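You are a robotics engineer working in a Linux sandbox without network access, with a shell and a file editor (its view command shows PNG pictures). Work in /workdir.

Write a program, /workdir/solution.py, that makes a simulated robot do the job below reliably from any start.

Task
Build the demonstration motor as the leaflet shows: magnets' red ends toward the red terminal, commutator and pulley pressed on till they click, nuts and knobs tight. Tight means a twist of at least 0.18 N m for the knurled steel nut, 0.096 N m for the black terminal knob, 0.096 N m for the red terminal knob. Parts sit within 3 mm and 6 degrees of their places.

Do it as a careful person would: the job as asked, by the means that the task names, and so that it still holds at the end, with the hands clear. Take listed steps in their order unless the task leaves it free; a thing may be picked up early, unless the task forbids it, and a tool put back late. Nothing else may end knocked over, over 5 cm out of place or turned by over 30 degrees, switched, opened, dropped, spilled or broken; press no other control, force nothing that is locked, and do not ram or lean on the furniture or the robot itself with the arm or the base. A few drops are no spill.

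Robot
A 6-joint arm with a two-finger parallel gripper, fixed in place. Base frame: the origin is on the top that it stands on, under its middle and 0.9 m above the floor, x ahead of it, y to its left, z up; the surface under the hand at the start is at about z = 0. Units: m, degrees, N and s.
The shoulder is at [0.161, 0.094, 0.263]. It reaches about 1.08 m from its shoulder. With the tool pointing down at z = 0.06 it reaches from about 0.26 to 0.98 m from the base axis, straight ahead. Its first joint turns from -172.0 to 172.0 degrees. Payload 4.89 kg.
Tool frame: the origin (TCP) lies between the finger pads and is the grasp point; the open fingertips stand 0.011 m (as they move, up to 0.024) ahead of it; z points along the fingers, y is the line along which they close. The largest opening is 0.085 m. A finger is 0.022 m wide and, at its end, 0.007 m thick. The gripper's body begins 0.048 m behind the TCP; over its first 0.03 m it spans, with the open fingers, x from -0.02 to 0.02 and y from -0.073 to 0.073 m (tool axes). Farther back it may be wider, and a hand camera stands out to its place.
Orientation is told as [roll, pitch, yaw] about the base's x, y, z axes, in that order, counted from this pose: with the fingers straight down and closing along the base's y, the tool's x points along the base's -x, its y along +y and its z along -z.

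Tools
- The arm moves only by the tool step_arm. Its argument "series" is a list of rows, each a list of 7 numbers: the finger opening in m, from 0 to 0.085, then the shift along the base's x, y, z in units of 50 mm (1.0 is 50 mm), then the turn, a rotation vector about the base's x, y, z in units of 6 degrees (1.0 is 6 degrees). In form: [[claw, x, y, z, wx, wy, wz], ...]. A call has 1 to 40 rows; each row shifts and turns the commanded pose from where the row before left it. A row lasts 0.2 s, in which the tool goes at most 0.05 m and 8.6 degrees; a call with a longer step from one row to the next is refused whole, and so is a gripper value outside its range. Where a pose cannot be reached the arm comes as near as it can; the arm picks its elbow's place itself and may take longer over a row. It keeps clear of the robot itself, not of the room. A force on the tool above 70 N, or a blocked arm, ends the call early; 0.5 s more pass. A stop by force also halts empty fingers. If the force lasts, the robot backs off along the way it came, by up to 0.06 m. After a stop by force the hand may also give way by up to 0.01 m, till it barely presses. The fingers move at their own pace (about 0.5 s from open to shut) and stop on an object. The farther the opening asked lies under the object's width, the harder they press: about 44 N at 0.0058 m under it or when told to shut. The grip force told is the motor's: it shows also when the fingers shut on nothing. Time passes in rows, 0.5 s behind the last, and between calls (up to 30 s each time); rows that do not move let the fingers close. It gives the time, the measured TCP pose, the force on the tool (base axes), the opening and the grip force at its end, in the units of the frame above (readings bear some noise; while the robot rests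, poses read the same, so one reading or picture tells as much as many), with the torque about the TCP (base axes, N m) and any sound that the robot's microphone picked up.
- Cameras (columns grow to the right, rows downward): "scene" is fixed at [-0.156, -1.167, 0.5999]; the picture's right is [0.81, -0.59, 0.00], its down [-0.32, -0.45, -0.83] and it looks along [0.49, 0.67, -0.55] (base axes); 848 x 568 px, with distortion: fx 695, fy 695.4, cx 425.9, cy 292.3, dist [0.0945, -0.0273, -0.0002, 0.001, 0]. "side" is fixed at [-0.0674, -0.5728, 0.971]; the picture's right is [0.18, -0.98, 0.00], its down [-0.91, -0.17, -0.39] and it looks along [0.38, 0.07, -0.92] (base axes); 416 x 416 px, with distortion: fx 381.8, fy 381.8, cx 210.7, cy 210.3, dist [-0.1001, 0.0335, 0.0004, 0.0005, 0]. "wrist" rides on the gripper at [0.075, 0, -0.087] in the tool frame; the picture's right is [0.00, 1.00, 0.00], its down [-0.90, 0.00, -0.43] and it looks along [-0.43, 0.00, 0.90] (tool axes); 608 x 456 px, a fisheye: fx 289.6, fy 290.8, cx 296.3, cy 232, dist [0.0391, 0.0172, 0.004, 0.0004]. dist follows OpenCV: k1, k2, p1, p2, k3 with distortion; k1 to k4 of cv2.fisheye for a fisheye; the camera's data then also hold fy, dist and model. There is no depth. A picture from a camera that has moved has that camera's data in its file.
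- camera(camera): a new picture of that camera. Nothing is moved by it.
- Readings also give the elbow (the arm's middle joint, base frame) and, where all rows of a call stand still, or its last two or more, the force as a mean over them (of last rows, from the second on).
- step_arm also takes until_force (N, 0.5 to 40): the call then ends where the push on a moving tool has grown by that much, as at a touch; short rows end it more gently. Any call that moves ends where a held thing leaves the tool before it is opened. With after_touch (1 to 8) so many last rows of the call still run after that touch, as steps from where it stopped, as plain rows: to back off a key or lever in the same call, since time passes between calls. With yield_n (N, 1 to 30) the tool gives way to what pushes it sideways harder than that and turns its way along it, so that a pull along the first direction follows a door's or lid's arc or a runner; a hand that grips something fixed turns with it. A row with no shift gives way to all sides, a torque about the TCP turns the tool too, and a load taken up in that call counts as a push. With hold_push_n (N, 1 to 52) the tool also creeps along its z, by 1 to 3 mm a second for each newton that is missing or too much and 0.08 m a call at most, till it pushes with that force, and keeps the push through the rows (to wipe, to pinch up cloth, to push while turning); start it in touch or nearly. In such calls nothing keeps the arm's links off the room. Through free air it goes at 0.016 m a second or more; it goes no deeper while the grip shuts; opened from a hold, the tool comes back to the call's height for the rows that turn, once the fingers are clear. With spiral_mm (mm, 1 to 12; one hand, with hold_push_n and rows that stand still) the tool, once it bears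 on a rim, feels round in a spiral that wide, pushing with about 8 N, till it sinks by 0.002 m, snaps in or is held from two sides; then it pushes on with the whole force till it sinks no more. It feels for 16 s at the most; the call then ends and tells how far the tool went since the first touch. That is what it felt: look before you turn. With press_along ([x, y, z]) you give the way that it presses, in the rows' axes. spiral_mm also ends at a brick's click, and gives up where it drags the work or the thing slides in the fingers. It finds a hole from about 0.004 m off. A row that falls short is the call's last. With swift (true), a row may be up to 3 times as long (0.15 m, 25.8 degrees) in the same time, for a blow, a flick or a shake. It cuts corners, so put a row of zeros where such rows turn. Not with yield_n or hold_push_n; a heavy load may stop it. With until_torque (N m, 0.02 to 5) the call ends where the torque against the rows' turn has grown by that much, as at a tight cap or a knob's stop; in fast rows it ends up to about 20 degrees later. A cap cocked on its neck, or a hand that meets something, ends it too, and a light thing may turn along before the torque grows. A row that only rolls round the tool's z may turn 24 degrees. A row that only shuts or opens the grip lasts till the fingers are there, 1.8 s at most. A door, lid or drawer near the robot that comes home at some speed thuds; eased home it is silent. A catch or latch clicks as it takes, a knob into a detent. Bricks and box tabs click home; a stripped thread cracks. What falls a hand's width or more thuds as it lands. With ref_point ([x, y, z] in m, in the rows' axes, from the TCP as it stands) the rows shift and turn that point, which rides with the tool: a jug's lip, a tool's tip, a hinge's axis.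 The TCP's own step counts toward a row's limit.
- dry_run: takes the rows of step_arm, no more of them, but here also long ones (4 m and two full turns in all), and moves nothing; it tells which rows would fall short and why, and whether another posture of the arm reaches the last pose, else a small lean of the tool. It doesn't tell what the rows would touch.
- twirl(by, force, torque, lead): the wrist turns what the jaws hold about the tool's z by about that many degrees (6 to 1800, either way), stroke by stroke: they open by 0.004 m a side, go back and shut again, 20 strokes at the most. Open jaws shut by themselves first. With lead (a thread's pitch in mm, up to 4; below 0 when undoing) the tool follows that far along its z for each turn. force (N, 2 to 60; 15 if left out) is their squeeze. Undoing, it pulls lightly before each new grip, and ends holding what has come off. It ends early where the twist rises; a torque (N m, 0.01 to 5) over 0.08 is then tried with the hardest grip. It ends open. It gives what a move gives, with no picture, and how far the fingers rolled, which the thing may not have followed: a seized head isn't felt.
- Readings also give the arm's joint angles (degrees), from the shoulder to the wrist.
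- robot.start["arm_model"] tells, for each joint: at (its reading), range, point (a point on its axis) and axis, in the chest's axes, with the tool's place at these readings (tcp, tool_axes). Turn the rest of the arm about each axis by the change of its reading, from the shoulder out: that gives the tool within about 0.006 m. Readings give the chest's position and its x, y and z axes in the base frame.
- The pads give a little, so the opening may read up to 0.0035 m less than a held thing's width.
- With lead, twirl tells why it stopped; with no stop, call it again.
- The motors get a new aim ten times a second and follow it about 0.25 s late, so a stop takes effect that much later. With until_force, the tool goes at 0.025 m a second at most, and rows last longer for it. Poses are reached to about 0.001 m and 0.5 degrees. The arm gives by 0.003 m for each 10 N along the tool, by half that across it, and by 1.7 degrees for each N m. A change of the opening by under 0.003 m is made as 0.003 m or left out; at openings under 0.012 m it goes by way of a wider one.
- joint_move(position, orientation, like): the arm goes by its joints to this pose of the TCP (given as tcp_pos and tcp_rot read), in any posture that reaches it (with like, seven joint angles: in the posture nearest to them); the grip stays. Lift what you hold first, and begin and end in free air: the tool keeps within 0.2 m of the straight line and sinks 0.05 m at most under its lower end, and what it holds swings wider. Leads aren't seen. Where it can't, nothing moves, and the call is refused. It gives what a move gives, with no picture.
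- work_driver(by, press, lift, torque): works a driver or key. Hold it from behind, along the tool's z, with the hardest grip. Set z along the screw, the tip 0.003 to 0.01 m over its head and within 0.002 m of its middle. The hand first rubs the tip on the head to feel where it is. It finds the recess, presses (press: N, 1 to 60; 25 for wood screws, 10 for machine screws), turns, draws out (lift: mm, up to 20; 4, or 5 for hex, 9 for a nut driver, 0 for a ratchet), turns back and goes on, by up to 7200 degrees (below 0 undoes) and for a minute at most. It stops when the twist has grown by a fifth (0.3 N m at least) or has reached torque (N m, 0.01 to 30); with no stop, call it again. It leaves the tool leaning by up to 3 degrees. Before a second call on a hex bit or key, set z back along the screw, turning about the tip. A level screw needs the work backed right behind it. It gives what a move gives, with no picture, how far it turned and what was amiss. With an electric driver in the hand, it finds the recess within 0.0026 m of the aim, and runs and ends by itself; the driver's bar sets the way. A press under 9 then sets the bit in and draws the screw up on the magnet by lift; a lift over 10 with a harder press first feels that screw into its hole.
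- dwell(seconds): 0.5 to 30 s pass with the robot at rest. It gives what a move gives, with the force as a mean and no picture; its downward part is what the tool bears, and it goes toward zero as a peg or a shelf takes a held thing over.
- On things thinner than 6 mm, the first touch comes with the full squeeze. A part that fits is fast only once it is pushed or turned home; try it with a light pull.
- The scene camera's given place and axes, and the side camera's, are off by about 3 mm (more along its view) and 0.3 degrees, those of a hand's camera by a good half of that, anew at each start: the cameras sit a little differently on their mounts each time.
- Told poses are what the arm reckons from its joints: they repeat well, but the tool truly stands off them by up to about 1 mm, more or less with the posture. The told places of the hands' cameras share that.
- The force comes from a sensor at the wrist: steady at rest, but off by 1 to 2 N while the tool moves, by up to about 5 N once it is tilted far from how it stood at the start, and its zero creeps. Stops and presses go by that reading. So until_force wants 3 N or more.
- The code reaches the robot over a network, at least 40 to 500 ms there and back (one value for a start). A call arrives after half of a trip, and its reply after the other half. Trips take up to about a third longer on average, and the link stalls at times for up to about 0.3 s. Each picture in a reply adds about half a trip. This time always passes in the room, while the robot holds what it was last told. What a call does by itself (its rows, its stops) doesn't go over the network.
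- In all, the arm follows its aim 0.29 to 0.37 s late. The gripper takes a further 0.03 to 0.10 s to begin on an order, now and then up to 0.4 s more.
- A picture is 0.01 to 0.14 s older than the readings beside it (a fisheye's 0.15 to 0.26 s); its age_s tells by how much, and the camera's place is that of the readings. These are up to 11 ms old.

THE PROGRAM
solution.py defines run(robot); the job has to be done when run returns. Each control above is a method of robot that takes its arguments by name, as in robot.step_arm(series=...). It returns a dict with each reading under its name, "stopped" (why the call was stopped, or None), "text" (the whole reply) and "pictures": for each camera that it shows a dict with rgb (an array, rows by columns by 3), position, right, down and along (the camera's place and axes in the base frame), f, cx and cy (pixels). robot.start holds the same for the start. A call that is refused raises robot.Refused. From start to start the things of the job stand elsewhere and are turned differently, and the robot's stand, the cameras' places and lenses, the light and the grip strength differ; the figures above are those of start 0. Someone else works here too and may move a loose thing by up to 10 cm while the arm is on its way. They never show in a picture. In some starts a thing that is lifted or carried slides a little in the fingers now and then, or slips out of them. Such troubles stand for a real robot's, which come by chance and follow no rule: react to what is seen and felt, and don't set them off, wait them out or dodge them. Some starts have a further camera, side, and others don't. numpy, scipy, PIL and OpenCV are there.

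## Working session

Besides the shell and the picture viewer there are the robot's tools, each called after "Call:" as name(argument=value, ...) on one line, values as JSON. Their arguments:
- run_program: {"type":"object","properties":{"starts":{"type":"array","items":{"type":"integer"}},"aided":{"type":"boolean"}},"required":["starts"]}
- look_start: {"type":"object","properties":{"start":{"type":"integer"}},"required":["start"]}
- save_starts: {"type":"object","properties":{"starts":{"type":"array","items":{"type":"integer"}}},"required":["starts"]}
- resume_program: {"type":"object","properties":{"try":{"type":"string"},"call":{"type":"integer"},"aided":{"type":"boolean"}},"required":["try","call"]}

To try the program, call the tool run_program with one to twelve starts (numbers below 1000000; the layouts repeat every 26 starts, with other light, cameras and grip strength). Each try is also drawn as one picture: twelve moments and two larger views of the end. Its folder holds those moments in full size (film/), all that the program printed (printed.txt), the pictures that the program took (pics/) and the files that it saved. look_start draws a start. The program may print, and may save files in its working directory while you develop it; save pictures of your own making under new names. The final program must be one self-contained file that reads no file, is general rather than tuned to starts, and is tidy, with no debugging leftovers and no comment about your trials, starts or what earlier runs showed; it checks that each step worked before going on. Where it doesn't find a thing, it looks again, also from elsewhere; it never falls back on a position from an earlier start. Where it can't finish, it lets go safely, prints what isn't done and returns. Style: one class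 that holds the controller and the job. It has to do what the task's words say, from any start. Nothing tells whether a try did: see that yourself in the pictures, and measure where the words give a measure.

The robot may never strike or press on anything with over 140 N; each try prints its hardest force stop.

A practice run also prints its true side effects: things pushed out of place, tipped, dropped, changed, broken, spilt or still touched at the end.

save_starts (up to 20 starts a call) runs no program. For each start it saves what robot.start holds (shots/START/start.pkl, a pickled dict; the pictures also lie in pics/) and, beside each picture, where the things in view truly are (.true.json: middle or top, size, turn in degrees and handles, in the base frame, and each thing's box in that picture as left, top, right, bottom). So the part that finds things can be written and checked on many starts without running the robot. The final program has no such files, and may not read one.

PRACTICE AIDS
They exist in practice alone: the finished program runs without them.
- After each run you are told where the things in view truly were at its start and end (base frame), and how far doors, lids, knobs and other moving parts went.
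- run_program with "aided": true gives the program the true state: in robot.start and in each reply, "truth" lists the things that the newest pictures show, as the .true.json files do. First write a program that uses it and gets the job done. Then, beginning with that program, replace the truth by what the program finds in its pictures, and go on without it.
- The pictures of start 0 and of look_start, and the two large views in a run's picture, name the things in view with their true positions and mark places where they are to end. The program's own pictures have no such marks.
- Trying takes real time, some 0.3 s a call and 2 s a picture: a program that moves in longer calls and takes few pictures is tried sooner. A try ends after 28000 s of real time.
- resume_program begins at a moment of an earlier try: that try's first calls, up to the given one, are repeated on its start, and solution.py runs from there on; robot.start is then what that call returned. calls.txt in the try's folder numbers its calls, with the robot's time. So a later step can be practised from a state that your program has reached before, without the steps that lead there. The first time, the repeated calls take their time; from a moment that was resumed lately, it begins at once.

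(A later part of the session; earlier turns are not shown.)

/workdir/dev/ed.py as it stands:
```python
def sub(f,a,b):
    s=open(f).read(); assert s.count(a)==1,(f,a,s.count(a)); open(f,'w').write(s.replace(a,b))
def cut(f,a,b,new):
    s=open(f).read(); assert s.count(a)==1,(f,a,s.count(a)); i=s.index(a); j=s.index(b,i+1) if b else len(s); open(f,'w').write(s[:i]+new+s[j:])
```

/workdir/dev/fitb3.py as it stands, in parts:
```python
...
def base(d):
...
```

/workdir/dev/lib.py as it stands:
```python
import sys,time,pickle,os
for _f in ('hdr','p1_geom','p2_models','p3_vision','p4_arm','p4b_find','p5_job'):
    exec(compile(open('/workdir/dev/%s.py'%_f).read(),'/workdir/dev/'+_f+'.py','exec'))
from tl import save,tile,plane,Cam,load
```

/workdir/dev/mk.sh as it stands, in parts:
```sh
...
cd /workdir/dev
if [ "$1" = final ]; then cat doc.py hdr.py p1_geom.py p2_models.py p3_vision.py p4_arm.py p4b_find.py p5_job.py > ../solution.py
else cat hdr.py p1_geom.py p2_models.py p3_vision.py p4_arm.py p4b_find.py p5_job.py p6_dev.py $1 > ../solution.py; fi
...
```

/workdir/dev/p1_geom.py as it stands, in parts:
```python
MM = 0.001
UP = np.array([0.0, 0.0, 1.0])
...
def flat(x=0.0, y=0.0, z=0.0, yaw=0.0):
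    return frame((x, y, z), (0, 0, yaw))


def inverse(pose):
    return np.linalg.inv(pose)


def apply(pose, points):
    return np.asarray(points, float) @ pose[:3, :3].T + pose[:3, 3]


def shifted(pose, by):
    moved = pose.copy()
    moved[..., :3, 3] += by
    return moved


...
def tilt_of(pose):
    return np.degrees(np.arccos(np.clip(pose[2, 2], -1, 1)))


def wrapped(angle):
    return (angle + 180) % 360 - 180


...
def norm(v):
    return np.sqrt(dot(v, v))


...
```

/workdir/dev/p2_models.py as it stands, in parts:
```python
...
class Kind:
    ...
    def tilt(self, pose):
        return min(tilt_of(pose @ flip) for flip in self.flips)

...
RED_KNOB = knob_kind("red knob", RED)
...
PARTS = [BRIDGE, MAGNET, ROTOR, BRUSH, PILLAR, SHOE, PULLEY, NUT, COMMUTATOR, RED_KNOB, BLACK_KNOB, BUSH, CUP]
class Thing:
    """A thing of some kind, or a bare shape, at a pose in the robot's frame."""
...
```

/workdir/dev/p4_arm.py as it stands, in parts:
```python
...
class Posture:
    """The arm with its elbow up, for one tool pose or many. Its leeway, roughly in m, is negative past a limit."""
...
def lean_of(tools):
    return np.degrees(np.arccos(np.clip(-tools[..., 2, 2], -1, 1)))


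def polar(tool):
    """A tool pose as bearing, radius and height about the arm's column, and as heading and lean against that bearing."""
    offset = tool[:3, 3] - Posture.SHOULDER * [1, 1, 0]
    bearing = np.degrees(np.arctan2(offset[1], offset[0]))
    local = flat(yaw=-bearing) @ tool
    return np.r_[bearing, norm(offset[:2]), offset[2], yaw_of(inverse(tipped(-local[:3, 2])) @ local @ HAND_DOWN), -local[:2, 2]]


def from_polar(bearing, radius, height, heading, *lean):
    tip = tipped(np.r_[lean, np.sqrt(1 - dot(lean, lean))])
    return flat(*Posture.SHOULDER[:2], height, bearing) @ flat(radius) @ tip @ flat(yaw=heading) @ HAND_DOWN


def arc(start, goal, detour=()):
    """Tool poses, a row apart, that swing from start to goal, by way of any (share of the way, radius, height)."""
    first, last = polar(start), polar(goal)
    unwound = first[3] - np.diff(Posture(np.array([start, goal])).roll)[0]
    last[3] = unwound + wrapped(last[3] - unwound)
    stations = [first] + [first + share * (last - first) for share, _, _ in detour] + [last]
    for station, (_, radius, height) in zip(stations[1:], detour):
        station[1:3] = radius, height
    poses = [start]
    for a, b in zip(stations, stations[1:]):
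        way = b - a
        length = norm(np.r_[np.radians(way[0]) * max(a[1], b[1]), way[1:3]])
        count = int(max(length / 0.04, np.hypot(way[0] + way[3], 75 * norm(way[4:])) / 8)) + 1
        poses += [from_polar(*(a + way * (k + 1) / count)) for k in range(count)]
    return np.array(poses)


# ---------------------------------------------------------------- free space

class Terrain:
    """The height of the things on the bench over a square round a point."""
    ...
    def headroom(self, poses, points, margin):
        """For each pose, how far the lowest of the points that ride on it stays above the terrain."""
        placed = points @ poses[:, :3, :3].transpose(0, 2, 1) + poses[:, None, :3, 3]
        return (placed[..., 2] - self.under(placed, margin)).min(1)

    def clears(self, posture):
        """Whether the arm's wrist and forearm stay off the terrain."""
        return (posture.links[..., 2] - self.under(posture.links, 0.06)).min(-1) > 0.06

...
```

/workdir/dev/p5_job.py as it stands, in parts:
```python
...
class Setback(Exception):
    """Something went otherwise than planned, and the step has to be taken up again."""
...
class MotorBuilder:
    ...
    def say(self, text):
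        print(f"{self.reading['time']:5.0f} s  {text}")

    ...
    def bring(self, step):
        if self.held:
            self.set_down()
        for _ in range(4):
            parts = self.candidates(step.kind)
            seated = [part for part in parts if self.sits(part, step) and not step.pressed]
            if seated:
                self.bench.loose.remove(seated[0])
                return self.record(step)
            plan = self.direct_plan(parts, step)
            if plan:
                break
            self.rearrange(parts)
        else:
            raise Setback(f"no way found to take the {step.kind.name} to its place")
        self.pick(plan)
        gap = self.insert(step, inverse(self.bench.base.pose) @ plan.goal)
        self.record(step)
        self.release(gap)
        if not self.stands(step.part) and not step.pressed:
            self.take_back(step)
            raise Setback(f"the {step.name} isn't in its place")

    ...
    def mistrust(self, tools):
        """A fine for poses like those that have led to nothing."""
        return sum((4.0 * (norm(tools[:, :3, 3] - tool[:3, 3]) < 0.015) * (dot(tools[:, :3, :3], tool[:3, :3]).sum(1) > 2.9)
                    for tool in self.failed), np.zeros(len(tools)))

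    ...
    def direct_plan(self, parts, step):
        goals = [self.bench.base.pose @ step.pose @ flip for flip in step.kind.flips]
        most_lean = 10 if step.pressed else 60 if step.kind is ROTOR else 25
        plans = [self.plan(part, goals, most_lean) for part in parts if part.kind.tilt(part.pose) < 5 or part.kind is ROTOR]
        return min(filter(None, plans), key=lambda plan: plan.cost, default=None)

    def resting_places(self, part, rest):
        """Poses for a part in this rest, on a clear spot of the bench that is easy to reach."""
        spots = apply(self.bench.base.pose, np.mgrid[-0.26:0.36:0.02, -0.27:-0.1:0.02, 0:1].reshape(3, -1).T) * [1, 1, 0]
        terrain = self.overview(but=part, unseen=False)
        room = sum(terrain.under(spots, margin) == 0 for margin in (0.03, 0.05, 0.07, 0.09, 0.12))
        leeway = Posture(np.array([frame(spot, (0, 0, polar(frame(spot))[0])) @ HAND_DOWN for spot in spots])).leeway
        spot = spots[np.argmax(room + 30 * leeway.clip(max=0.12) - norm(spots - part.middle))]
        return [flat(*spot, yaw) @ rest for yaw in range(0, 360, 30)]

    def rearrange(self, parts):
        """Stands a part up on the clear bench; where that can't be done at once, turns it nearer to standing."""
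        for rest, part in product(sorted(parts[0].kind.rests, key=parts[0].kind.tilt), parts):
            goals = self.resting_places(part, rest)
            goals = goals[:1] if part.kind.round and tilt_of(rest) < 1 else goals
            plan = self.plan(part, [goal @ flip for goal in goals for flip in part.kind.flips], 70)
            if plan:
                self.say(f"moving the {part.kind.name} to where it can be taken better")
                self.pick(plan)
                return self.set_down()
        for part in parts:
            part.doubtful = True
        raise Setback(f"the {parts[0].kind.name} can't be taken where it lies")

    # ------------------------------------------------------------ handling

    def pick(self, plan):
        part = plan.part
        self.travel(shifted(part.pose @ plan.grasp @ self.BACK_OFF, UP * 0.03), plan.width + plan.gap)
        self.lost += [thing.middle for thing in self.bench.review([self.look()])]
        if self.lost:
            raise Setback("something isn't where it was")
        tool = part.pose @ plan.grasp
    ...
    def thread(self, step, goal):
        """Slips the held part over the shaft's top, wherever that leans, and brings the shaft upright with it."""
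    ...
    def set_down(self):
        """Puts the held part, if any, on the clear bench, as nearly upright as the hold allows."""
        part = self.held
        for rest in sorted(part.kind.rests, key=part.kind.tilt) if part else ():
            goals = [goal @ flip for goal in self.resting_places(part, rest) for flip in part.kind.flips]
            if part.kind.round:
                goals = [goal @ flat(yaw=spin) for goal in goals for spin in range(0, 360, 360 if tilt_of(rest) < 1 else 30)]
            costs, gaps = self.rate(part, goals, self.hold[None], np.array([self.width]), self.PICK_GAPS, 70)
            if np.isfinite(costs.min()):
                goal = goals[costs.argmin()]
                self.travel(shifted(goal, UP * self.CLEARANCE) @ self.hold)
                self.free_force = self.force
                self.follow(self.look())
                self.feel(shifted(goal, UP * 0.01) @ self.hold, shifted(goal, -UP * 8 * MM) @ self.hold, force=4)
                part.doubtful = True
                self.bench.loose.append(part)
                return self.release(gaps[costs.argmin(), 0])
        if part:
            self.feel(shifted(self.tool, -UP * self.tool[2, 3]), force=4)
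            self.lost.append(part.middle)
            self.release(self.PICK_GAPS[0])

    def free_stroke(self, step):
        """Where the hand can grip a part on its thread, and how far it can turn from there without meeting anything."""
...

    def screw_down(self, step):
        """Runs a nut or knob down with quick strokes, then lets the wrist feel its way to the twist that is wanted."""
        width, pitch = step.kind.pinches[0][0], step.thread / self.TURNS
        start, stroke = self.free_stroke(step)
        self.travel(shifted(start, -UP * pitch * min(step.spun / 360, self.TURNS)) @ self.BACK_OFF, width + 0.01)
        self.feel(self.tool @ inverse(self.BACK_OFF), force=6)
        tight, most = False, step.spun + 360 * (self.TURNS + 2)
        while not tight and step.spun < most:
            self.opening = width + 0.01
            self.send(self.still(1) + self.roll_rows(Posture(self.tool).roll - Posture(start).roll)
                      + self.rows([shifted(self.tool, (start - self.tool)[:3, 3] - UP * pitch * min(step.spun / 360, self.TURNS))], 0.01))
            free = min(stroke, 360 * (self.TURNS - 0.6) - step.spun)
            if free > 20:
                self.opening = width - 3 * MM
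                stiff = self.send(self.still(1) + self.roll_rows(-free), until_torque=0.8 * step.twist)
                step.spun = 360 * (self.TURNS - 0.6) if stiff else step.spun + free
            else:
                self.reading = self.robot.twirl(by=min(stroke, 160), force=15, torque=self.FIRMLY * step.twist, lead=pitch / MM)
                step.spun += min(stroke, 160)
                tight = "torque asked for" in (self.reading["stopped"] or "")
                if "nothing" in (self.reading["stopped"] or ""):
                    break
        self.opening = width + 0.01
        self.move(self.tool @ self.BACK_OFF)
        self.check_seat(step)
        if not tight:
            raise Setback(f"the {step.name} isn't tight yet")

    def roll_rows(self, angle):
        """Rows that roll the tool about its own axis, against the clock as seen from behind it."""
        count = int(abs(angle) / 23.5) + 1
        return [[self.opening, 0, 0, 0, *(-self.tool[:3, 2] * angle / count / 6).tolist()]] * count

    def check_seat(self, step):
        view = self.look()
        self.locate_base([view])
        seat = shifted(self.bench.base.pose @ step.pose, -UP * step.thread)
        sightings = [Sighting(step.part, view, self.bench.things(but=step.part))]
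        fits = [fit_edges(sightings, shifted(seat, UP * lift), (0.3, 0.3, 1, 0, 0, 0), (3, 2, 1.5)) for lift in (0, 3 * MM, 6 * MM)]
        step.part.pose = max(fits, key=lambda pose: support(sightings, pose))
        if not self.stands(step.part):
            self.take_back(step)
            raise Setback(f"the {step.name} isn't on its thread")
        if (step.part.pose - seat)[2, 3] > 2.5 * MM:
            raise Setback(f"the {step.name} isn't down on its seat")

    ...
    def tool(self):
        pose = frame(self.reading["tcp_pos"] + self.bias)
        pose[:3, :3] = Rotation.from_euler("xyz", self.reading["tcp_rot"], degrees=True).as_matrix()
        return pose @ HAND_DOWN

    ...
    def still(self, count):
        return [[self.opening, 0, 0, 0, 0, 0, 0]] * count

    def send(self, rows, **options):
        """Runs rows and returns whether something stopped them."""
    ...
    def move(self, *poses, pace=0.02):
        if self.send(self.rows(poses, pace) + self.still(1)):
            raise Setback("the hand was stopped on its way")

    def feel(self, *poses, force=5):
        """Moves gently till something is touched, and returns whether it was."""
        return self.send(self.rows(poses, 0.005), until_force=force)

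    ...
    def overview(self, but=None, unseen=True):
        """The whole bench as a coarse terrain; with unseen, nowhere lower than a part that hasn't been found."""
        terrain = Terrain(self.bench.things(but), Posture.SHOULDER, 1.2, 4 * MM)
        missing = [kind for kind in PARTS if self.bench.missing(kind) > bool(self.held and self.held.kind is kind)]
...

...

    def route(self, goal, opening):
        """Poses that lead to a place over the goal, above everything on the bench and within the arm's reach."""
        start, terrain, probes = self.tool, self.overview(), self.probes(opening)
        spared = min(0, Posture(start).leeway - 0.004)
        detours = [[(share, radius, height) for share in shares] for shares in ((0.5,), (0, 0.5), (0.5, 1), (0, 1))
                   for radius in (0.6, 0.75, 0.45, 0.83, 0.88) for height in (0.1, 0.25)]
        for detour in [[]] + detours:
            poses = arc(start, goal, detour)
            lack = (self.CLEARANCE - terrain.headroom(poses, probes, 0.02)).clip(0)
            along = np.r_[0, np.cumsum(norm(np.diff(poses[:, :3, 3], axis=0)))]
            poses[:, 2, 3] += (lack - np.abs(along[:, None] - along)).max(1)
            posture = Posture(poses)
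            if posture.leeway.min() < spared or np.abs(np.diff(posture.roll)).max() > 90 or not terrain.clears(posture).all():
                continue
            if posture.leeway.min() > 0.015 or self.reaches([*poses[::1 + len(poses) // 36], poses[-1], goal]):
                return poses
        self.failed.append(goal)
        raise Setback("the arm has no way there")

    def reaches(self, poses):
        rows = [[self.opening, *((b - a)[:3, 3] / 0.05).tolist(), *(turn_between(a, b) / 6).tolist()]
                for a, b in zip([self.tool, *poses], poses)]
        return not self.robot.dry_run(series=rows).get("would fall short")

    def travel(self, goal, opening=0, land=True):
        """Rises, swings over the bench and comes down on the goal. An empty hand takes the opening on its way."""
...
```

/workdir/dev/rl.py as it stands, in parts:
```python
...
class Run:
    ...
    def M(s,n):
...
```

```bash
cd /workdir/runs; sed -n 181,194p 026_start6/log.txt | cut -c1-200; a=$(grep -n "first nut: done" 026_start4/log.txt | cut -d: -f1); b=$(grep -n "second nut: done" 026_start4/log.txt | cut -d: -f1); sed -n ${a},${b}p 026_start4/log.txt | cut -c1-330;  a=$(grep -n "red knob: done" 026_start4/log.txt | cut -d: -f1); sed -n "$((a+20)),\$p" 026_start4/log.txt | cut -c1-300
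```

```text
== t245 [423 s real, cpu 60] the bar magnet slipped out of the fingers
  #109 t250 look_round/look_at/travel  n18 tcp [ 44.6 -80.4 129.8] F[ 0.4 -0.3  0.2] Tz0.00 w85.2 j7 -2
   pic 48 look_round/look_at/look
  #111 t253 look_round/look_at/travel  n9 tcp [ -72.3 -153.   137.9] F[-0.1 -0.4 -0.1] Tz0.00 w85.2 j7 5
   pic 49 look_round/look_at/look
  #113 t256 look_round/look_at/travel  n8 tcp [  -6.8 -239.9  138.9] F[ 0.1 -0.7  0.1] Tz0.03 w85.2 j7 -2
   pic 50 look_round/look_at/look
  #115 t260 look_round/look_at/travel  n8 tcp [  79.9 -174.3  137.9] F[ 0.4 -0.1 -0.1] Tz0.00 w85.2 j7 5
   pic 51 look_round/look_at/look
   base True [-0.1 -0.7  0.4] 0.04 like 0.67
   review ['pulley -0.34 GONE']
     guess bar magnet [ -25. -157.    8.] tilt 0 score 0.88
   find_parts missing ['pulley', 'knurled nut'] cpu 3
   plan bar magnet [-240.8  -71.8   16.2] tilt 0 cost 4.0 w22 gap 12 lean 0/0 leeway 0.112 cpu 0.2
== t845 [1516 s real, cpu 100] first nut: done
   plan knurled nut [ 29.7 151.4   6.5] tilt 0 cost 1.2 w25 gap 12 lean 0/0 leeway 0.152 cpu 0.5
  #404 t851 pick/travel  n16 tcp [ 30.5 151.4  90.9] F[-0.2 -0.1  0.6] Tz-0.01 w38.1 j7 4
   pic 143 pick/look
  #406 t855 pick/feel {'until_force': 6} n14 tcp [ 30.5 151.4  25.5] F[-0.6 -0.4  0.9] Tz0.02 w38.1 j7 4
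  #407 t856 pick/set_fingers  n2 tcp [ 30.4 151.4  25.6] F[-0.6 -0.3  0.9] Tz0.02 w25.5 j7 5
   pic 144 pick/look
  #409 t861 insert/travel  n16 tcp [  0.4 -51.3 182.9] part [ -0.1 -52.1 157.1] F[-0.6 -0.2  0.6] Tz0.00 w25.5 j7 -1
   pic 145 insert/take_aim/look
   follow snug 0.78 slid [ 0.4  0.4 -0.2] [0. 0. 0.]
   base True [-0.   0.1  0.6] -0.06 like 0.72
  #411 t863 insert/move  n2 tcp [  0.8 -51.3 182.3] part [ -0.2 -51.8 156.6] F[ 0.3 -0.1  0.5] Tz0.00 w25.5 j7 -1
  #412 t865 insert/feel {'until_force': 8} n5 tcp [  0.4 -51.3 159.5] part [ -0.2 -51.8 133.8] F[-0.4  0.1  0.8] Tz0.01 w25.5 j7 -1
   pic 146 insert/take_aim/look
   follow snug 0.74 slid [-0.2 -0.2  0.3] [0.  0.1 0. ]
   base True [-0.1  0.2  0.1] -0.01 like 0.74
  #414 t867 insert/approach/move  n2 tcp [  0.8 -51.1 153.1] part [ -0.  -51.9 127.1] F[-0.3 -0.1  0.7] Tz0.02 w25.5 j7 -1
  #415 t869 insert/lower/feel {'until_force': 5} n5 tcp [  1.  -51.3 135.2] part [  0.2 -52.1 109.2] F[-0.6 -0.3  1.3] Tz0.04 w25.2 j7 -1 stopped in row 5: touch
   pic 147 insert/lower/look
   follow snug 0.28 slid [-0.1  0.1 -0.1] [0.  0.  0.1]
  #417 t871 release/set_fingers  n2 tcp [  0.9 -51.3 135.7] F[-0.4 -0.2  0.9] Tz0.00 w33.9 j7 -1
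  #418 t872 release/move  n3 tcp [  0.9 -51.3 170.3] F[-0.2  0.   0.5] Tz-0.02 w33.9 j7 -1
   pic 148 stands/look
   base True [ 0.1 -0.2 -0.1] 0.00 like 0.73
   confirms knurled nut True 1 0.70 [ 0.1 -0.1  0.5] at [  0.  -52.  110.5]
   stroke 335 roll -166
   dry None
  #421 t879 screw_down/travel  n26 tcp [  0.9 -51.1 175. ] F[-0.5  0.1  1.1] Tz0.01 w33.9 j7 -166
  #422 t882 screw_down/feel {'until_force': 6} n8 tcp [  1.2 -51.5 139.5] F[-0.6  0.2  0.7] Tz0.01 w33.9 j7 -166
  #423 t883 screw_down  n3 tcp [ -0.4 -51.5 139.6] F[-0.8 -0.4  0.9] Tz0.01 w33.9 j7 -166
  #424 t888 screw_down {'until_torque': 0.144} n16 tcp [  0.1 -51.6 139.1] F[ 1.  -0.5  1. ] Tz0.03 w25.9 j7 168
  #425 t892 screw_down  n17 tcp [  0.3 -51.8 139.6] F[-0.5 -0.2  0.7] Tz0.02 w35.3 j7 -166
  #426 t897 screw_down {'until_torque': 0.144} n16 tcp [  0.3 -51.6 138.8] F[1.  0.3 0.5] Tz0.03 w24.8 j7 169
  #427 t901 screw_down  n17 tcp [  1.1 -53.1 139.4] F[-0.1 -0.5  0.2] Tz0.00 w35.3 j7 -166
  #428 t906 screw_down {'until_torque': 0.144} n16 tcp [  1.  -51.5 138.5] F[ 3.7 -1.3  1.1] Tz0.05 w24.8 j7 169
  #429 t910 screw_down  n17 tcp [ -0.  -53.5 138.4] F[-0.2 -0.4  0.9] Tz0.01 w35.3 j7 -167
  #430 t915 screw_down {'until_torque': 0.144} n16 tcp [  1.9 -51.5 138. ] F[ 6.1 -6.3  1. ] Tz0.03 w24.8 j7 168
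  #431 t920 screw_down  n17 tcp [ -1.1 -53.5 137.4] F[-0.4 -0.4  0.7] Tz0.01 w35.3 j7 -166
  #432 t924 screw_down {'until_torque': 0.144} n16 tcp [  0.8 -51.7 137.8] F[ 4.7 -8.   0.9] Tz0.04 w24.8 j7 168
  #433 t929 screw_down  n17 tcp [ -1.5 -54.7 135.3] F[ 0.  -0.2  0.2] Tz0.00 w35.3 j7 -166
  #434 t934 screw_down {'until_torque': 0.144} n13 tcp [  0.6 -52.4 136.2] F[ 6.7 -7.1  0.4] Tz0.03 w24.8 j7 102
  #435 t938 screw_down  n14 tcp [ -2.2 -54.  134.6] F[-0.4 -0.3  0.5] Tz-0.01 w35.3 j7 -166
  #436 t946 screw_down {'by': 160, 'force': 15, 'torque': 0.306, 'lead': 0.7500000000000001} n0 tcp [  3.1 -51.7 134.8] F[-0.5  0.2  0.4] Tz-0.01 w38.8 j7 -6 fingers rolled: 160.0 strokes: 2
  #437 t949 screw_down  n9 tcp [ -0.  -52.1 135.8] F[-0.5 -0.3  0. ] Tz-0.02 w34.7 j7 -167
  #438 t967 screw_down {'by': 160, 'force': 15, 'torque': 0.306, 'lead': 0.7500000000000001} n0 tcp [  0.9 -51.6 136.2] F[-0.4  0.1  0.1] Tz0.00 w38.1 j7 -82 fingers rolled: 124.0 strokes: 3 stopped: the twist at the wrist rose to the torque asked for
  #439 t968 screw_down/move  n3 tcp [  0.8 -51.7 171.1] F[-0.3  0.  -0.2] Tz-0.02 w35.3 j7 -82
   pic 149 screw_down/check_seat/look
   base True [-0.5 -0.  -0.4] -0.27 like 0.71
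   pic 150 check_seat/stands/look
   base True [-0.  -0.   0.1] -0.00 like 0.72
   confirms knurled nut True 1 0.64 [-0.2 -0.1  0.1] at [  0.2 -52.6 106.7]
== t968 [1780 s real, cpu 103] second nut: done
  #542 t1208 insert/lower/spiral {'hold_push_n': 10, 'spiral_mm': 4} n3 tcp [-95.4 -47.5  64.8] part [-95.5 -48.2  37. ] F[0.2 1.3 6.6] Tz0.00 w19.6 j7 -0 the tool went since the first touch: [-0.0001, 0.0013, 0.0] stopped in row 3: it sank and bears again, or is held from two sides; the commanded p
  #543 t1209 spiral/ease_off/move  n2 tcp [-95.4 -47.6  66.1] part [-95.5 -48.3  38.3] F[-0.3  0.   0.1] Tz0.00 w19.6 j7 -0
  #544 t1211 insert/lower/feel {'until_force': 5} n3 tcp [-95.2 -47.5  64.7] part [-95.3 -48.2  36.9] F[-0.1 -0.3  1.4] Tz0.01 w19.6 j7 -0 stopped in row 3: touch
   pic 171 insert/lower/look
   follow snug 0.66 slid [0.8 0.1 3.1] [0.  0.  0.1]
  #546 t1213 release/set_fingers  n2 tcp [-95.3 -47.5  64.7] F[-0.1  0.1  0.6] Tz0.00 w28.3 j7 -0
  #547 t1214 release/move  n3 tcp [-96.1 -47.9  99.4] F[ 0.  -0.1  0.3] Tz-0.02 w28.3 j7 -0
   pic 172 stands/look
   base True [ 0.1 -0.1  0.2] -0.02 like 0.64
   confirms black knob True 1 0.68 [-0.   0.3 -0.1] at [-96.  -48.   34.2]
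   stroke 125 roll -65
  #549 t1219 screw_down/travel  n16 tcp [-95.3 -48.6 101.3] F[-0.2 -0.3  0.2] Tz-0.02 w28.3 j7 -65
  #550 t1221 screw_down/feel {'until_force': 6} n8 tcp [-95.2 -48.5  65.5] F[-0.5  0.1  0.8] Tz0.01 w28.3 j7 -65
  #551 t1223 screw_down  n3 tcp [-95.6 -47.2  65.6] F[-0.4 -0.1  0.7] Tz0.01 w28.3 j7 -65
  #552 t1226 screw_down {'until_torque': 0.07680000000000001} n7 tcp [-95.  -47.2  65.5] F[ 2.6 -2.4  0.3] Tz0.01 w19.6 j7 60
  #553 t1228 screw_down  n8 tcp [-96.7 -47.7  65.3] F[-0.5 -0.2  0.2] Tz-0.02 w30.1 j7 -65
  #554 t1231 screw_down {'until_torque': 0.07680000000000001} n7 tcp [-95.7 -46.4  65.3] F[ 2.  -3.2  0.3] Tz0.01 w19.6 j7 60
  #555 t1234 screw_down  n8 tcp [-95.8 -48.9  64. ] F[-0.3 -0.1  0. ] Tz0.00 w30.1 j7 -65
  #556 t1237 screw_down {'until_torque': 0.07680000000000001} n7 tcp [-95.9 -45.7  63.6] F[10.7 -2.8  0.2] Tz0.03 w19.6 j7 60
  #557 t1240 screw_down  n8 tcp [-96.4 -51.3  65.3] F[-0.5 -0.5  0.2] Tz0.00 w30.1 j7 -66
  #558 t1244 screw_down {'until_torque': 0.07680000000000001} n7 tcp [-95.5 -47.4  65. ] F[10.5 -0.8  0.2] Tz0.03 w19.6 j7 59
  #559 t1247 screw_down  n8 tcp [-95.9 -51.3  64. ] F[-0.1  0.   0. ] Tz0.00 w29.7 j7 -65
  #560 t1250 screw_down {'until_torque': 0.07680000000000001} n7 tcp [-95.9 -47.6  63.5] F[10.9 -2.7  0.2] Tz0.03 w19.9 j7 60
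  #561 t1253 screw_down  n8 tcp [-95.8 -51.5  63.9] F[0.  0.2 0.1] Tz-0.02 w30.4 j7 -66
  #562 t1256 screw_down {'until_torque': 0.07680000000000001} n7 tcp [-95.7 -48.   63.7] F[ 8.8 -0.3  0.5] Tz0.02 w19.6 j7 59
  #563 t1259 screw_down  n8 tcp [-95.7 -51.   63.5] F[-0.8  0.2  0.2] Tz0.00 w30.1 j7 -65
  #564 t1262 screw_down {'until_torque': 0.07680000000000001} n7 tcp [-95.7 -49.   63.3] F[8.  0.6 0.1] Tz0.02 w19.9 j7 60
  #565 t1265 screw_down  n8 tcp [-95.4 -50.3  63.5] F[-0.5 -0.1 -0.1] Tz-0.01 w30.4 j7 -66
  #566 t1268 screw_down {'until_torque': 0.07680000000000001} n7 tcp [-95.3 -49.9  63.3] F[ 0.5 -0.2  0. ] Tz0.01 w19.9 j7 60
  #567 t1271 screw_down  n8 tcp [-95.9 -47.8  61.8] F[-0.1  0.1  0.2] Tz0.00 w30.1 j7 -65
  #568 t1274 screw_down {'until_torque': 0.07680000000000001} n7 tcp [-95.  -50.5  62.7] F[-6.9 -2.7 -0.1] Tz0.00 w19.9 j7 60
  #569 t1277 screw_down  n8 tcp [-96.5 -44.7  61.4] F[-0.3 -0.1  0.3] Tz-0.01 w30.1 j7 -64
  #570 t1281 screw_down {'until_torque': 0.07680000000000001} n7 tcp [-95.5 -49.5  62.8] F[-13.4  -1.3   1.5] Tz-0.01 w19.6 j7 60
  #571 t1284 screw_down  n8 tcp [-96.4 -43.4  60.8] F[-0.7  0.3  0.9] Tz-0.01 w30.1 j7 -64
  #572 t1287 screw_down {'until_torque': 0.07680000000000001} n7 tcp [-96.5 -46.6  61.5] F[-11.7   1.4   3. ] Tz0.02 w19.6 j7 61
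  #573 t1290 screw_down  n8 tcp [-95.6 -44.2  60.3] F[ 0.1  0.6 -0.2] Tz0.00 w30.1 j7 -65
  #574 t1293 screw_down {'until_torque': 0.07680000000000001} n7 tcp [-96. -47.  60.] F[-11.6   1.4   0.3] Tz0.02 w19.9 j7 60
  #575 t1296 screw_down  n8 tcp [-94.9 -44.8  61.6] F[-0.2 -0.1  0.3] Tz-0.02 w30.4 j7 -65
  #576 t1300 screw_down {'until_torque': 0.07680000000000001} n7 tcp [-95.9 -46.3  61.2] F[-5.8  4.6  0.4] Tz0.02 w19.6 j7 60
  #577 t1303 screw_down  n8 tcp [-94.4 -46.3  61.9] F[-0.1  0.5  0.5] Tz-0.02 w30.1 j7 -66
  #578 t1306 screw_down {'until_torque': 0.07680000000000001} n7 tcp [-96.4 -45.7  60.7] F[0.4 3.4 1. ] Tz0.01 w19.9 j7 59
  #579 t1308 screw_down  n8 tcp [-93.8 -48.4  61.1] F[-0.2  0.4  0.1] Tz0.00 w30.1 j7 -65
  #580 t1311 screw_down {'until_torque': 0.07680000000000001} n7 tcp [-96.4 -45.3  60.9] F[8.3 6.8 1.9] Tz0.00 w19.6 j7 60
  #581 t1314 screw_down  n8 tcp [-92.9 -50.5  59.7] F[-0.4  0.1  0.3] Tz-0.02 w29.7 j7 -66
  #582 t1317 screw_down {'until_torque': 0.07680000000000001} n4 tcp [-96.9 -47.4  58.8] F[8.9 8.9 0.4] Tz0.02 w19.9 j7 4
  #583 t1319 screw_down  n5 tcp [-92.4 -50.9  61.1] F[-0.5  0.   0.4] Tz-0.02 w30.4 j7 -66
  #584 t1328 screw_down {'by': 125, 'force': 15, 'torque': 0.1632, 'lead': 1.0333333333333339} n0 tcp [-96.3 -47.6  61.3] F[-0.2  0.2 -0. ] Tz-0.01 w30.8 j7 60 fingers rolled: 125.0 strokes: 2
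  #585 t1330 screw_down  n8 tcp [-95.6 -47.3  59.2] F[-0.6  0.4  0.7] Tz-0.02 w30.8 j7 -65
  #586 t1345 screw_down {'by': 125, 'force': 15, 'torque': 0.1632, 'lead': 1.0333333333333339} n0 tcp [-95.6 -47.5  59. ] F[-0.7  0.1  0.3] Tz-0.01 w30.8 j7 60 fingers rolled: 77.0 strokes: 3 stopped: the twist at the wrist rose to the torque asked for
  #587 t1347 screw_down/move  n3 tcp [-95.4 -49.3  93.8] F[-0.3  0.6 -0.1] Tz-0.02 w30.8 j7 59
   pic 173 screw_down/check_seat/look
   base True [1.  1.1 0.2] 0.01 like 0.67
   pic 174 check_seat/stands/look
   base True [ 0.  0. -0.] -0.01 like 0.65
   confirms black knob True 1 0.69 [ 0.1 -0.   0.2] at [-95.9 -47.8  27.6]
== t1347 [2626 s real, cpu 112] black knob: done
  #590 t1352 look_round/look_at/travel  n17 tcp [ 13.1  96.2 211.3] F[-0.7  0.8  0.6] Tz-0.02 w85.1 j7 -4
   pic 175 look_round/look_at/look
  #592 t1356 look_round/look_at/travel  n9 tcp [-61.3 -11.8 212.1] F[-1.2  0.8  0.2] Tz-0.01 w85.1 j7 2
   pic 176 look_round/look_at/look
  #594 t1359 look_round/look_at/travel  n9 tcp [ 41.4 -88.9 211.7] F[-0.6  0.2  0.5] Tz0.00 w85.1 j7 -4
   pic 177 look_round/look_at/look
  #596 t1362 look_round/look_at/travel  n9 tcp [116.9  14.4 211.2] F[-0.3  0.5  0.3] Tz-0.01 w85.1 j7 3
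   pic 178 look_round/look_at/look
   base True [-0.4 -0.9 -0.8] -0.09 like 0.68
   confirms bearing cup True 0 0.00 [0. 0. 0.] at [ 0. -0. 20.]
   confirms pole shoe True 2 0.84 [ 0.4 -1.2 -0.1] at [29. -0. 20.]
   confirms pole shoe True 3 0.65 [-0.5  0.7  0.3] at [-29.  -0.  20.]
   confirms bar magnet True 3 0.82 [ 0.4 -0.9  0.3] at [74. -0. 38.]
   confirms bar magnet True 3 0.88 [-0.1  1.   0.2] at [-74.  -0.  38.]
   confirms rotor True 2 0.62 [-0.3  0.6  0.2] at [ 0.  -0.  24.1]
   confirms commutator True 1 0.38 [-0.   0.4 -0.2] at [ 0.3  0.1 72. ]
   confirms brush holder True 2 0.67 [-0.2  0.2  0.9] at [37.3 44.4 20. ]
   confirms brush holder True 3 0.68 [0.1 0.5 0.8] at [-37.3 -44.4  20. ]
   confirms pillar True 2 0.61 [0.1 0.1 0.2] at [-0. 52. 20.]
   confirms pillar True 3 0.45 [-0.2  0.2  0.1] at [  0. -52.  20.]
   confirms bridge True 3 0.64 [ 0.   0.1 -0.5] at [ 0.  0. 98.]
   confirms flanged bush True 3 0.66 [-0.2  0.7 -1. ] at [ 0. -0. 99.]
   confirms knurled nut True 3 0.72 [-0.1  0.6 -0.2] at [  0.3  51.8 105.5]
   confirms knurled nut True 3 0.68 [ 0.5  0.3 -1.5] at [  0.2 -52.6 106.7]
   confirms pulley True 3 0.73 [0.1 0.  0. ] at [  0.  -0. 132.]
   confirms red knob True 3 0.79 [-0.  -0.2  0. ] at [ 96.  -48.1  27.3]
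   confirms black knob True 3 0.70 [-0.1  0.1  0.3] at [-95.9 -47.8  27.6]
  #598 t1367 withdraw/stand_clear/travel  n7 tcp [118.3  15.1 265.6] F[-0.5  0.3  0.3] Tz-0.03 w85.1 j7 4
== t1367 [2651 s real, cpu 115] the motor is built
```

```bash
cd /workdir/dev; python3 - <<'E'
from ed import *
# route
cut('p4_arm.py','def arc(start','\n\n# ---------------------------------------------------------------- free space','''def arc(start, goal, detour, pace):
    """Tool poses, a row apart, that swing from start to goal. A detour lists stations on the way, each as its
    share of the way, its bearing against the direct way, its radius and its height."""
    first, last = polar(start), polar(goal)
    unwound = first[3] - np.diff(Posture(np.array([start, goal])).roll)[0]
    last[3] = unwound + wrapped(last[3] - unwound)
    stations = [first] + [first + share * (last - first) for share, *_ in detour] + [last]
    for station, (_, aside, radius, height) in zip(stations[1:], detour):
        station[:3] = station[0] + aside, radius, height
    poses = [start]
    for a, b in zip(stations, stations[1:]):
        way = b - a
        length = norm(np.r_[np.radians(way[0]) * max(a[1], b[1]), way[1:3]])
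        count = int(max(length, np.hypot(way[0] + way[3], 75 * norm(way[4:])) / 200) / pace) + 1
        poses += [from_polar(*(a + way * (k + 1) / count)) for k in range(count)]
    return np.array(poses)


def detours(start, goal, count):
    """No detour, then some at random, the shorter ones first."""
    dice = np.random.default_rng(0)
    ends = polar(start)[1:3], polar(goal)[1:3]
    ways = [[(share, dice.uniform(-15, 15), dice.uniform(0.4, 0.95), dice.uniform(0.08, 0.3)) for share in shares]
            for shares in ((0.5,), (0,), (1,), (0, 0.5), (0.5, 1), (0, 1)) for _ in range(count // 6)]

    def length(way):
        stations = [(0, *ends[0]), *((aside / 80, radius, height) for _, aside, radius, height in way), (0, *ends[1])]
        return norm(np.diff(stations, axis=0)).sum()

    return [[]] + sorted(ways, key=length)
''')
cut('p5_job.py','    def route(self','    def reaches(self','''    def route(self, goal, opening):
        """Poses that lead to a place over the goal, above everything on the bench and within the arm's reach."""
        start, terrain, probes = self.tool, self.overview(), self.probes(opening)
        spared = min(0, Posture(start).leeway - 0.004)
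        for (pace, margin), detour in product(((0.04, 0.02), (0.015, 0.005)), detours(start, goal, 150)):
            poses = arc(start, goal, detour, pace)
            lack = (self.CLEARANCE - terrain.headroom(poses, probes, margin)).clip(0)
            along = np.r_[0, np.cumsum(norm(np.diff(poses[:, :3, 3], axis=0)))]
            poses[:, 2, 3] += (lack - np.abs(along[:, None] - along)).max(1)
            posture = Posture(poses)
            if posture.leeway.min() < spared or np.abs(np.diff(posture.roll)).max() > 90 or not terrain.clears(posture).all():
                continue
            if posture.leeway.min() > 0.015 or self.reaches([*poses[::1 + len(poses) // 36], poses[-1], goal]):
                return poses
        self.failed.append(goal)
        raise Setback("the arm has no way there")

''')
sub('p5_job.py','(norm(tools[:, :3, 3] - tool[:3, 3]) < 0.015)','(norm(tools[:, :3, 3] - tool[:3, 3]) < 0.07)')
cut('p5_job.py','    def screw_down(self','    def roll_rows','''    def screw_down(self, step):
        """Runs a nut or knob down with quick strokes, then lets the wrist feel its way to the twist that is wanted."""
        width, pitch = step.kind.pinches[0][0], step.thread / self.TURNS
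        top, stroke = self.free_stroke(step)

        def start():
            return shifted(top, -UP * pitch * min(step.spun / 360, self.TURNS))

        self.travel(start() @ self.BACK_OFF, width + 0.01)
        self.feel(start(), force=6)
        self.move(start())
        while (free := min(stroke, 360 * (self.TURNS - 0.6) - step.spun)) > 20:
            self.opening = width - 3 * MM
            stiff = self.send(self.still(1) + self.roll_rows(-free, pitch), until_torque=0.8 * step.twist)
            step.spun = 360 * (self.TURNS - 0.6) if stiff else step.spun + free
            self.roll_back(top, width)
        for _ in range(1 + 720 // min(stroke, 160)):
            self.move(start())
            self.reading = self.robot.twirl(by=min(stroke, 160), force=15, torque=self.FIRMLY * step.twist, lead=pitch / MM)
            step.spun, why = step.spun + min(stroke, 160), self.reading["stopped"] or ""
            if "torque asked for" in why or "nothing" in why:
                break
            self.roll_back(top, width)
        self.opening = width + 0.01
        self.move(self.tool @ self.BACK_OFF)
        self.check_seat(step)
        if "torque asked for" not in why:
            raise Setback(f"the {step.name} isn't tight yet")

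    def roll_back(self, start, width):
        self.opening = width + 0.01
        self.send(self.still(1) + self.roll_rows(Posture(self.tool).roll - Posture(start).roll))

''')
cut('p5_job.py','    def roll_rows','    def check_seat','''    def roll_rows(self, angle, pitch=0):
        """Rows that roll the tool about its own axis, against the clock as seen from behind it, along a thread."""
        count, back = int(abs(angle) / 23.5) + 1, -self.tool[:3, 2]
        return [[self.opening, *(back * pitch * angle / 360 / count / 0.05).tolist(), *(back * angle / count / 6).tolist()]] * count

''')
E
sed -i 's/^/ /;s/^ //' t3.py; cat > t3.py <<'E'
from rl import *
r=Run('026_start0'); n=max(r.S); M=r.M(n); b=M.bench; M.reaches=lambda p:True
knob=[t for t in b.loose if t.kind is RED_KNOB]; st=M.steps[-2]
p=M.direct_plan(knob,st); tool=p.part.pose@p.grasp; goal=shifted(tool@M.BACK_OFF,UP*.03)
t0=time.time(); P=M.route(goal,p.width+p.gap); print(time.time()-t0); print(apply(inverse(b.base.pose),P[:,:3,3])*1000)
E
python3 t3.py
```

```text
1.1684143543243408
[[  0.69  -1.29 195.58]
 [  8.     1.05 195.74]
 [ 15.32   3.36 195.91]
 [ 22.65   5.66 193.6 ]
 [ 29.98   7.95 183.75]
 [ 37.31  10.21 178.08]
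 [ 44.65  12.46 176.15]
 [ 52.    14.7  174.21]
 [ 59.36  16.91 172.27]
 [ 66.72  19.11 170.33]
 [ 74.08  21.3  168.4 ]
 [ 81.45  23.46 166.46]
 [ 88.83  25.61 164.52]
 [ 96.22  27.75 162.59]
 [103.61  29.86 160.65]
 [111.    31.96 158.71]
 [118.4   34.04 156.78]
 [125.81  36.11 154.84]
 [133.22  38.16 152.9 ]
 [140.64  40.19 150.97]
 [147.13  47.43 148.24]
 [153.55  54.76 145.51]
 [159.91  62.18 142.78]
 [166.21  69.68 140.05]
 [172.44  77.27 137.32]
 [178.61  84.95 134.59]
 [184.7   92.71 131.86]
 [190.73 100.55 129.13]
 [196.69 108.48 126.4 ]
 [202.58 116.49 123.67]
 [208.4  124.59 120.94]
 [214.14 132.77 118.22]
 [219.82 141.03 115.49]
 [225.42 149.37 112.76]
 [230.94 157.79 110.03]
 [236.4  166.3  107.3 ]
 [241.77 174.88 104.57]
 [247.07 183.54 101.84]
 [252.3  192.28  99.11]
 [257.44 201.1   96.38]
 [262.51 209.99  93.65]]
```

```bash
cd /workdir/dev; python3 - <<'E'
from ed import *
cut('p5_job.py','    def rearrange(self','    # ------------------------------------------------------------ handling','''    def staging_plan(self, parts):
        """A plan that stands a part up on the clear bench or, where that can't be done at once, turns it nearer to standing."""
        for rest, part in product(sorted(parts[0].kind.rests, key=parts[0].kind.tilt), parts):
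            plan = self.plan(part, self.resting_places(part, rest), 70)
            if plan:
                return plan
        for part in parts:
            part.doubtful = True
        raise Setback(f"the {parts[0].kind.name} can't be taken where it lies")

''')
sub('p5_job.py','''            self.rearrange(parts)
''','''            plan = self.staging_plan(parts)
            self.say(f"moving the {step.kind.name} to where it can be taken better")
            self.pick(plan)
            self.set_down()
''')
sub('p5_job.py','''        return [flat(*spot, yaw) @ rest for yaw in range(0, 360, 30)]
''','''        yaws = [0] if part.kind.round and abs(rest[2, 2]) > 0.99 else range(0, 360, 30)
        return [flat(*spot, yaw) @ rest @ flip for yaw in yaws for flip in part.kind.flips]
''')
sub('p5_job.py','''            goals = [goal @ flip for goal in self.resting_places(part, rest) for flip in part.kind.flips]
            if part.kind.round:
                goals = [goal @ flat(yaw=spin) for goal in goals for spin in range(0, 360, 360 if tilt_of(rest) < 1 else 30)]
''','''            goals = [goal @ flat(yaw=spin) for goal in self.resting_places(part, rest)
                     for spin in range(0, 360, 15 if part.kind.round else 360)]
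''')
E
cat > tchain.py <<'E'
from rl import *
r=Run(sys.argv[1]); n=max(r.S); M=r.M(n); b=M.bench; B=b.base.pose
kinds=[k for k in PARTS if len(sys.argv)<3 or any(a in k.name for a in sys.argv[2:])]
for kind in kinds:
    st=[s for s in M.steps if s.kind is kind][0]
    b.built=[Thing(s.kind,B@s.pose) for s in M.steps[:M.steps.index(st)]]; b.missing=lambda k:0
    for i,rest in enumerate(kind.rests):
        t0=time.time(); part=Thing(kind,flat(*apply(B,(0.05,-0.17,0))[:2],0,20)@rest); b.loose=[part]; line='%s rest%d t%.0f:'%(kind.name,i,kind.tilt(rest))
        for k in range(4):
            p=M.direct_plan([part],st)
            if p: line+=' DIRECT %.1f'%p.cost; break
            try: p=M.staging_plan([part])
            except Setback: line+=' NOPLAN'; break
            j=int(np.argmax([max((q@f)[2,:3]@p.goal[2,:3] for f in kind.flips) if not kind.round else -abs(kind.tilt(q)-kind.tilt(p.goal)) for q in kind.rests]))
            line+=' >r%d(%.1f w%.0f l%.0f/%.0f)'%(j,p.cost,p.width*1000,lean_of(part.pose@p.grasp),lean_of(p.goal@p.hold)); part.pose=p.goal
        else: line+=' LOOP'
        print(line,'%.0fs'%(time.time()-t0),flush=True)
E
time python3 tchain.py 026_start4
```

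```text
bridge rest0 t0: DIRECT 3.1 2s
bridge rest1 t90: >r1(3.4 w8 l0/0) >r1(3.3 w8 l0/0) >r1(3.3 w8 l0/0) >r1(3.3 w8 l0/0) LOOP 7s
bridge rest2 t90: >r1(11.1 w8 l60/30) >r1(3.3 w8 l0/0) >r1(3.3 w8 l0/0) >r1(3.3 w8 l0/0) LOOP 10s
bar magnet rest0 t0: DIRECT 2.1 2s
bar magnet rest1 t90: >r1(3.4 w55 l0/0) >r1(3.3 w55 l0/0) >r1(3.3 w55 l0/0) >r1(3.3 w55 l0/0) LOOP 6s
bar magnet rest2 t90: >r0(9.8 w22 l67/22) DIRECT 4.3 1s
bar magnet rest3 t90: >r1(13.3 w16 l60/30) >r1(3.6 w55 l0/0) >r1(3.3 w55 l0/0) >r1(3.3 w55 l0/0) LOOP 6s
rotor rest0 t0: DIRECT 0.7 4s
rotor rest1 t55: DIRECT 5.3 1s
rotor rest2 t90: DIRECT 8.1 3s
rotor rest3 t180: >r1(11.8 w6 l60/65) DIRECT 5.2 8s
brush holder rest0 t0: DIRECT 4.1 0s
brush holder rest1 t56: >r0(5.5 w16 l11/45) DIRECT 4.0 1s
brush holder rest2 t90: >r2(2.1 w16 l0/0) >r2(1.7 w16 l0/0) >r2(1.7 w16 l0/0) >r2(1.7 w16 l0/0) LOOP 7s
brush holder rest3 t90: >r3(3.2 w16 l0/0) >r3(3.1 w16 l0/0) >r3(3.1 w16 l0/0) >r3(3.1 w16 l0/0) LOOP 10s
brush holder rest4 t90: >r4(3.2 w16 l0/0) >r4(3.1 w16 l0/0) >r4(3.1 w16 l0/0) >r4(3.1 w16 l0/0) LOOP 8s
brush holder rest5 t166: >r6(3.8 w16 l11/11) >r4(12.7 w16 l64/15) >r4(3.1 w16 l0/0) >r4(3.1 w16 l0/0) LOOP 10s
brush holder rest6 t166: >r1(11.6 w16 l52/64) >r0(5.7 w16 l11/45) DIRECT 4.0 2s
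brush holder rest7 t180: >r6(3.4 w16 l0/14) >r6(3.7 w16 l10/10) >r6(3.7 w16 l10/10) >r6(3.7 w16 l10/10) LOOP 15s
pillar rest0 t0: DIRECT 2.4 2s
pillar rest1 t90: >r1(1.9 w16 l0/0) >r1(1.7 w16 l0/0) >r1(1.7 w16 l0/0) >r1(1.7 w16 l0/0) LOOP 10s
pole shoe rest0 t0: DIRECT 2.7 1s
pole shoe rest1 t90: >r1(1.9 w36 l0/0) >r1(1.7 w36 l0/0) >r1(1.7 w36 l0/0) >r1(1.7 w36 l0/0) LOOP 7s
pole shoe rest2 t90: >r0(10.7 w16 l60/30) DIRECT 2.6 1s
pole shoe rest3 t90: >r3(1.9 w36 l0/0) >r3(1.7 w36 l0/0) >r3(1.7 w36 l0/0) >r3(1.7 w36 l0/0) LOOP 12s
pulley rest0 t0: DIRECT 0.7 1s
pulley rest1 t49: >r0(5.3 w36 l12/38) DIRECT 0.8 1s
pulley rest2 t90: >r0(8.5 w36 l60/30) DIRECT 0.8 2s
pulley rest3 t180: >r3(2.7 w36 l0/0) >r3(2.7 w36 l0/0) >r3(2.7 w36 l0/0) >r3(2.7 w36 l0/0) LOOP 11s
knurled nut rest0 t0: DIRECT 1.2 1s
knurled nut rest1 t90: >r0(10.0 w25 l60/30) DIRECT 1.2 1s
knurled nut rest2 t180: >r2(2.7 w25 l0/0) >r2(2.7 w25 l0/0) >r2(2.7 w25 l0/0) >r2(2.7 w25 l0/0) LOOP 8s
commutator rest0 t0: DIRECT 4.3 1s
commutator rest1 t90: >r1(1.4 w22 l0/0) >r1(1.2 w22 l0/0) >r1(1.2 w22 l0/0) >r1(1.2 w22 l0/0) LOOP 6s
commutator rest2 t180: >r2(2.7 w22 l0/0) >r2(2.7 w22 l0/0) >r2(2.7 w22 l0/0) >r2(2.7 w22 l0/0) LOOP 8s
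red knob rest0 t0: DIRECT 2.2 1s
red knob rest1 t90: >r1(1.4 w20 l0/0) >r1(1.2 w20 l0/0) >r1(1.2 w20 l0/0) >r1(1.2 w20 l0/0) LOOP 6s
red knob rest2 t180: >r2(2.7 w20 l0/0) >r2(2.7 w20 l0/0) >r2(2.7 w20 l0/0) >r2(2.7 w20 l0/0) LOOP 9s
black knob rest0 t0: DIRECT 1.6 1s
black knob rest1 t90: >r1(1.4 w20 l0/0) >r1(1.2 w20 l0/0) >r1(1.2 w20 l0/0) >r1(1.2 w20 l0/0) LOOP 6s
black knob rest2 t180: >r2(2.7 w20 l0/0) >r2(2.7 w20 l0/0) >r2(2.7 w20 l0/0) >r2(2.7 w20 l0/0) LOOP 9s
flanged bush rest0 t0: DIRECT 3.1 1s
flanged bush rest1 t61: >r0(6.7 w20 l31/30) DIRECT 3.1 2s
flanged bush rest2 t90: >r0(10.9 w20 l30/60) DIRECT 3.1 1s
flanged bush rest3 t180: NOPLAN 2s
bearing cup rest0 t0: DIRECT 1.7 1s
bearing cup rest1 t90: >r1(1.4 w18 l0/0) >r1(1.2 w18 l0/0) >r1(1.2 w18 l0/0) >r1(1.2 w18 l0/0) LOOP 5s
bearing cup rest2 t180: >r2(2.7 w18 l0/0) >r2(2.7 w18 l0/0) >r2(2.7 w18 l0/0) >r2(2.7 w18 l0/0) LOOP 8s
real	3m48.371s
user	3m43.731s
sys	0m3.354s
```

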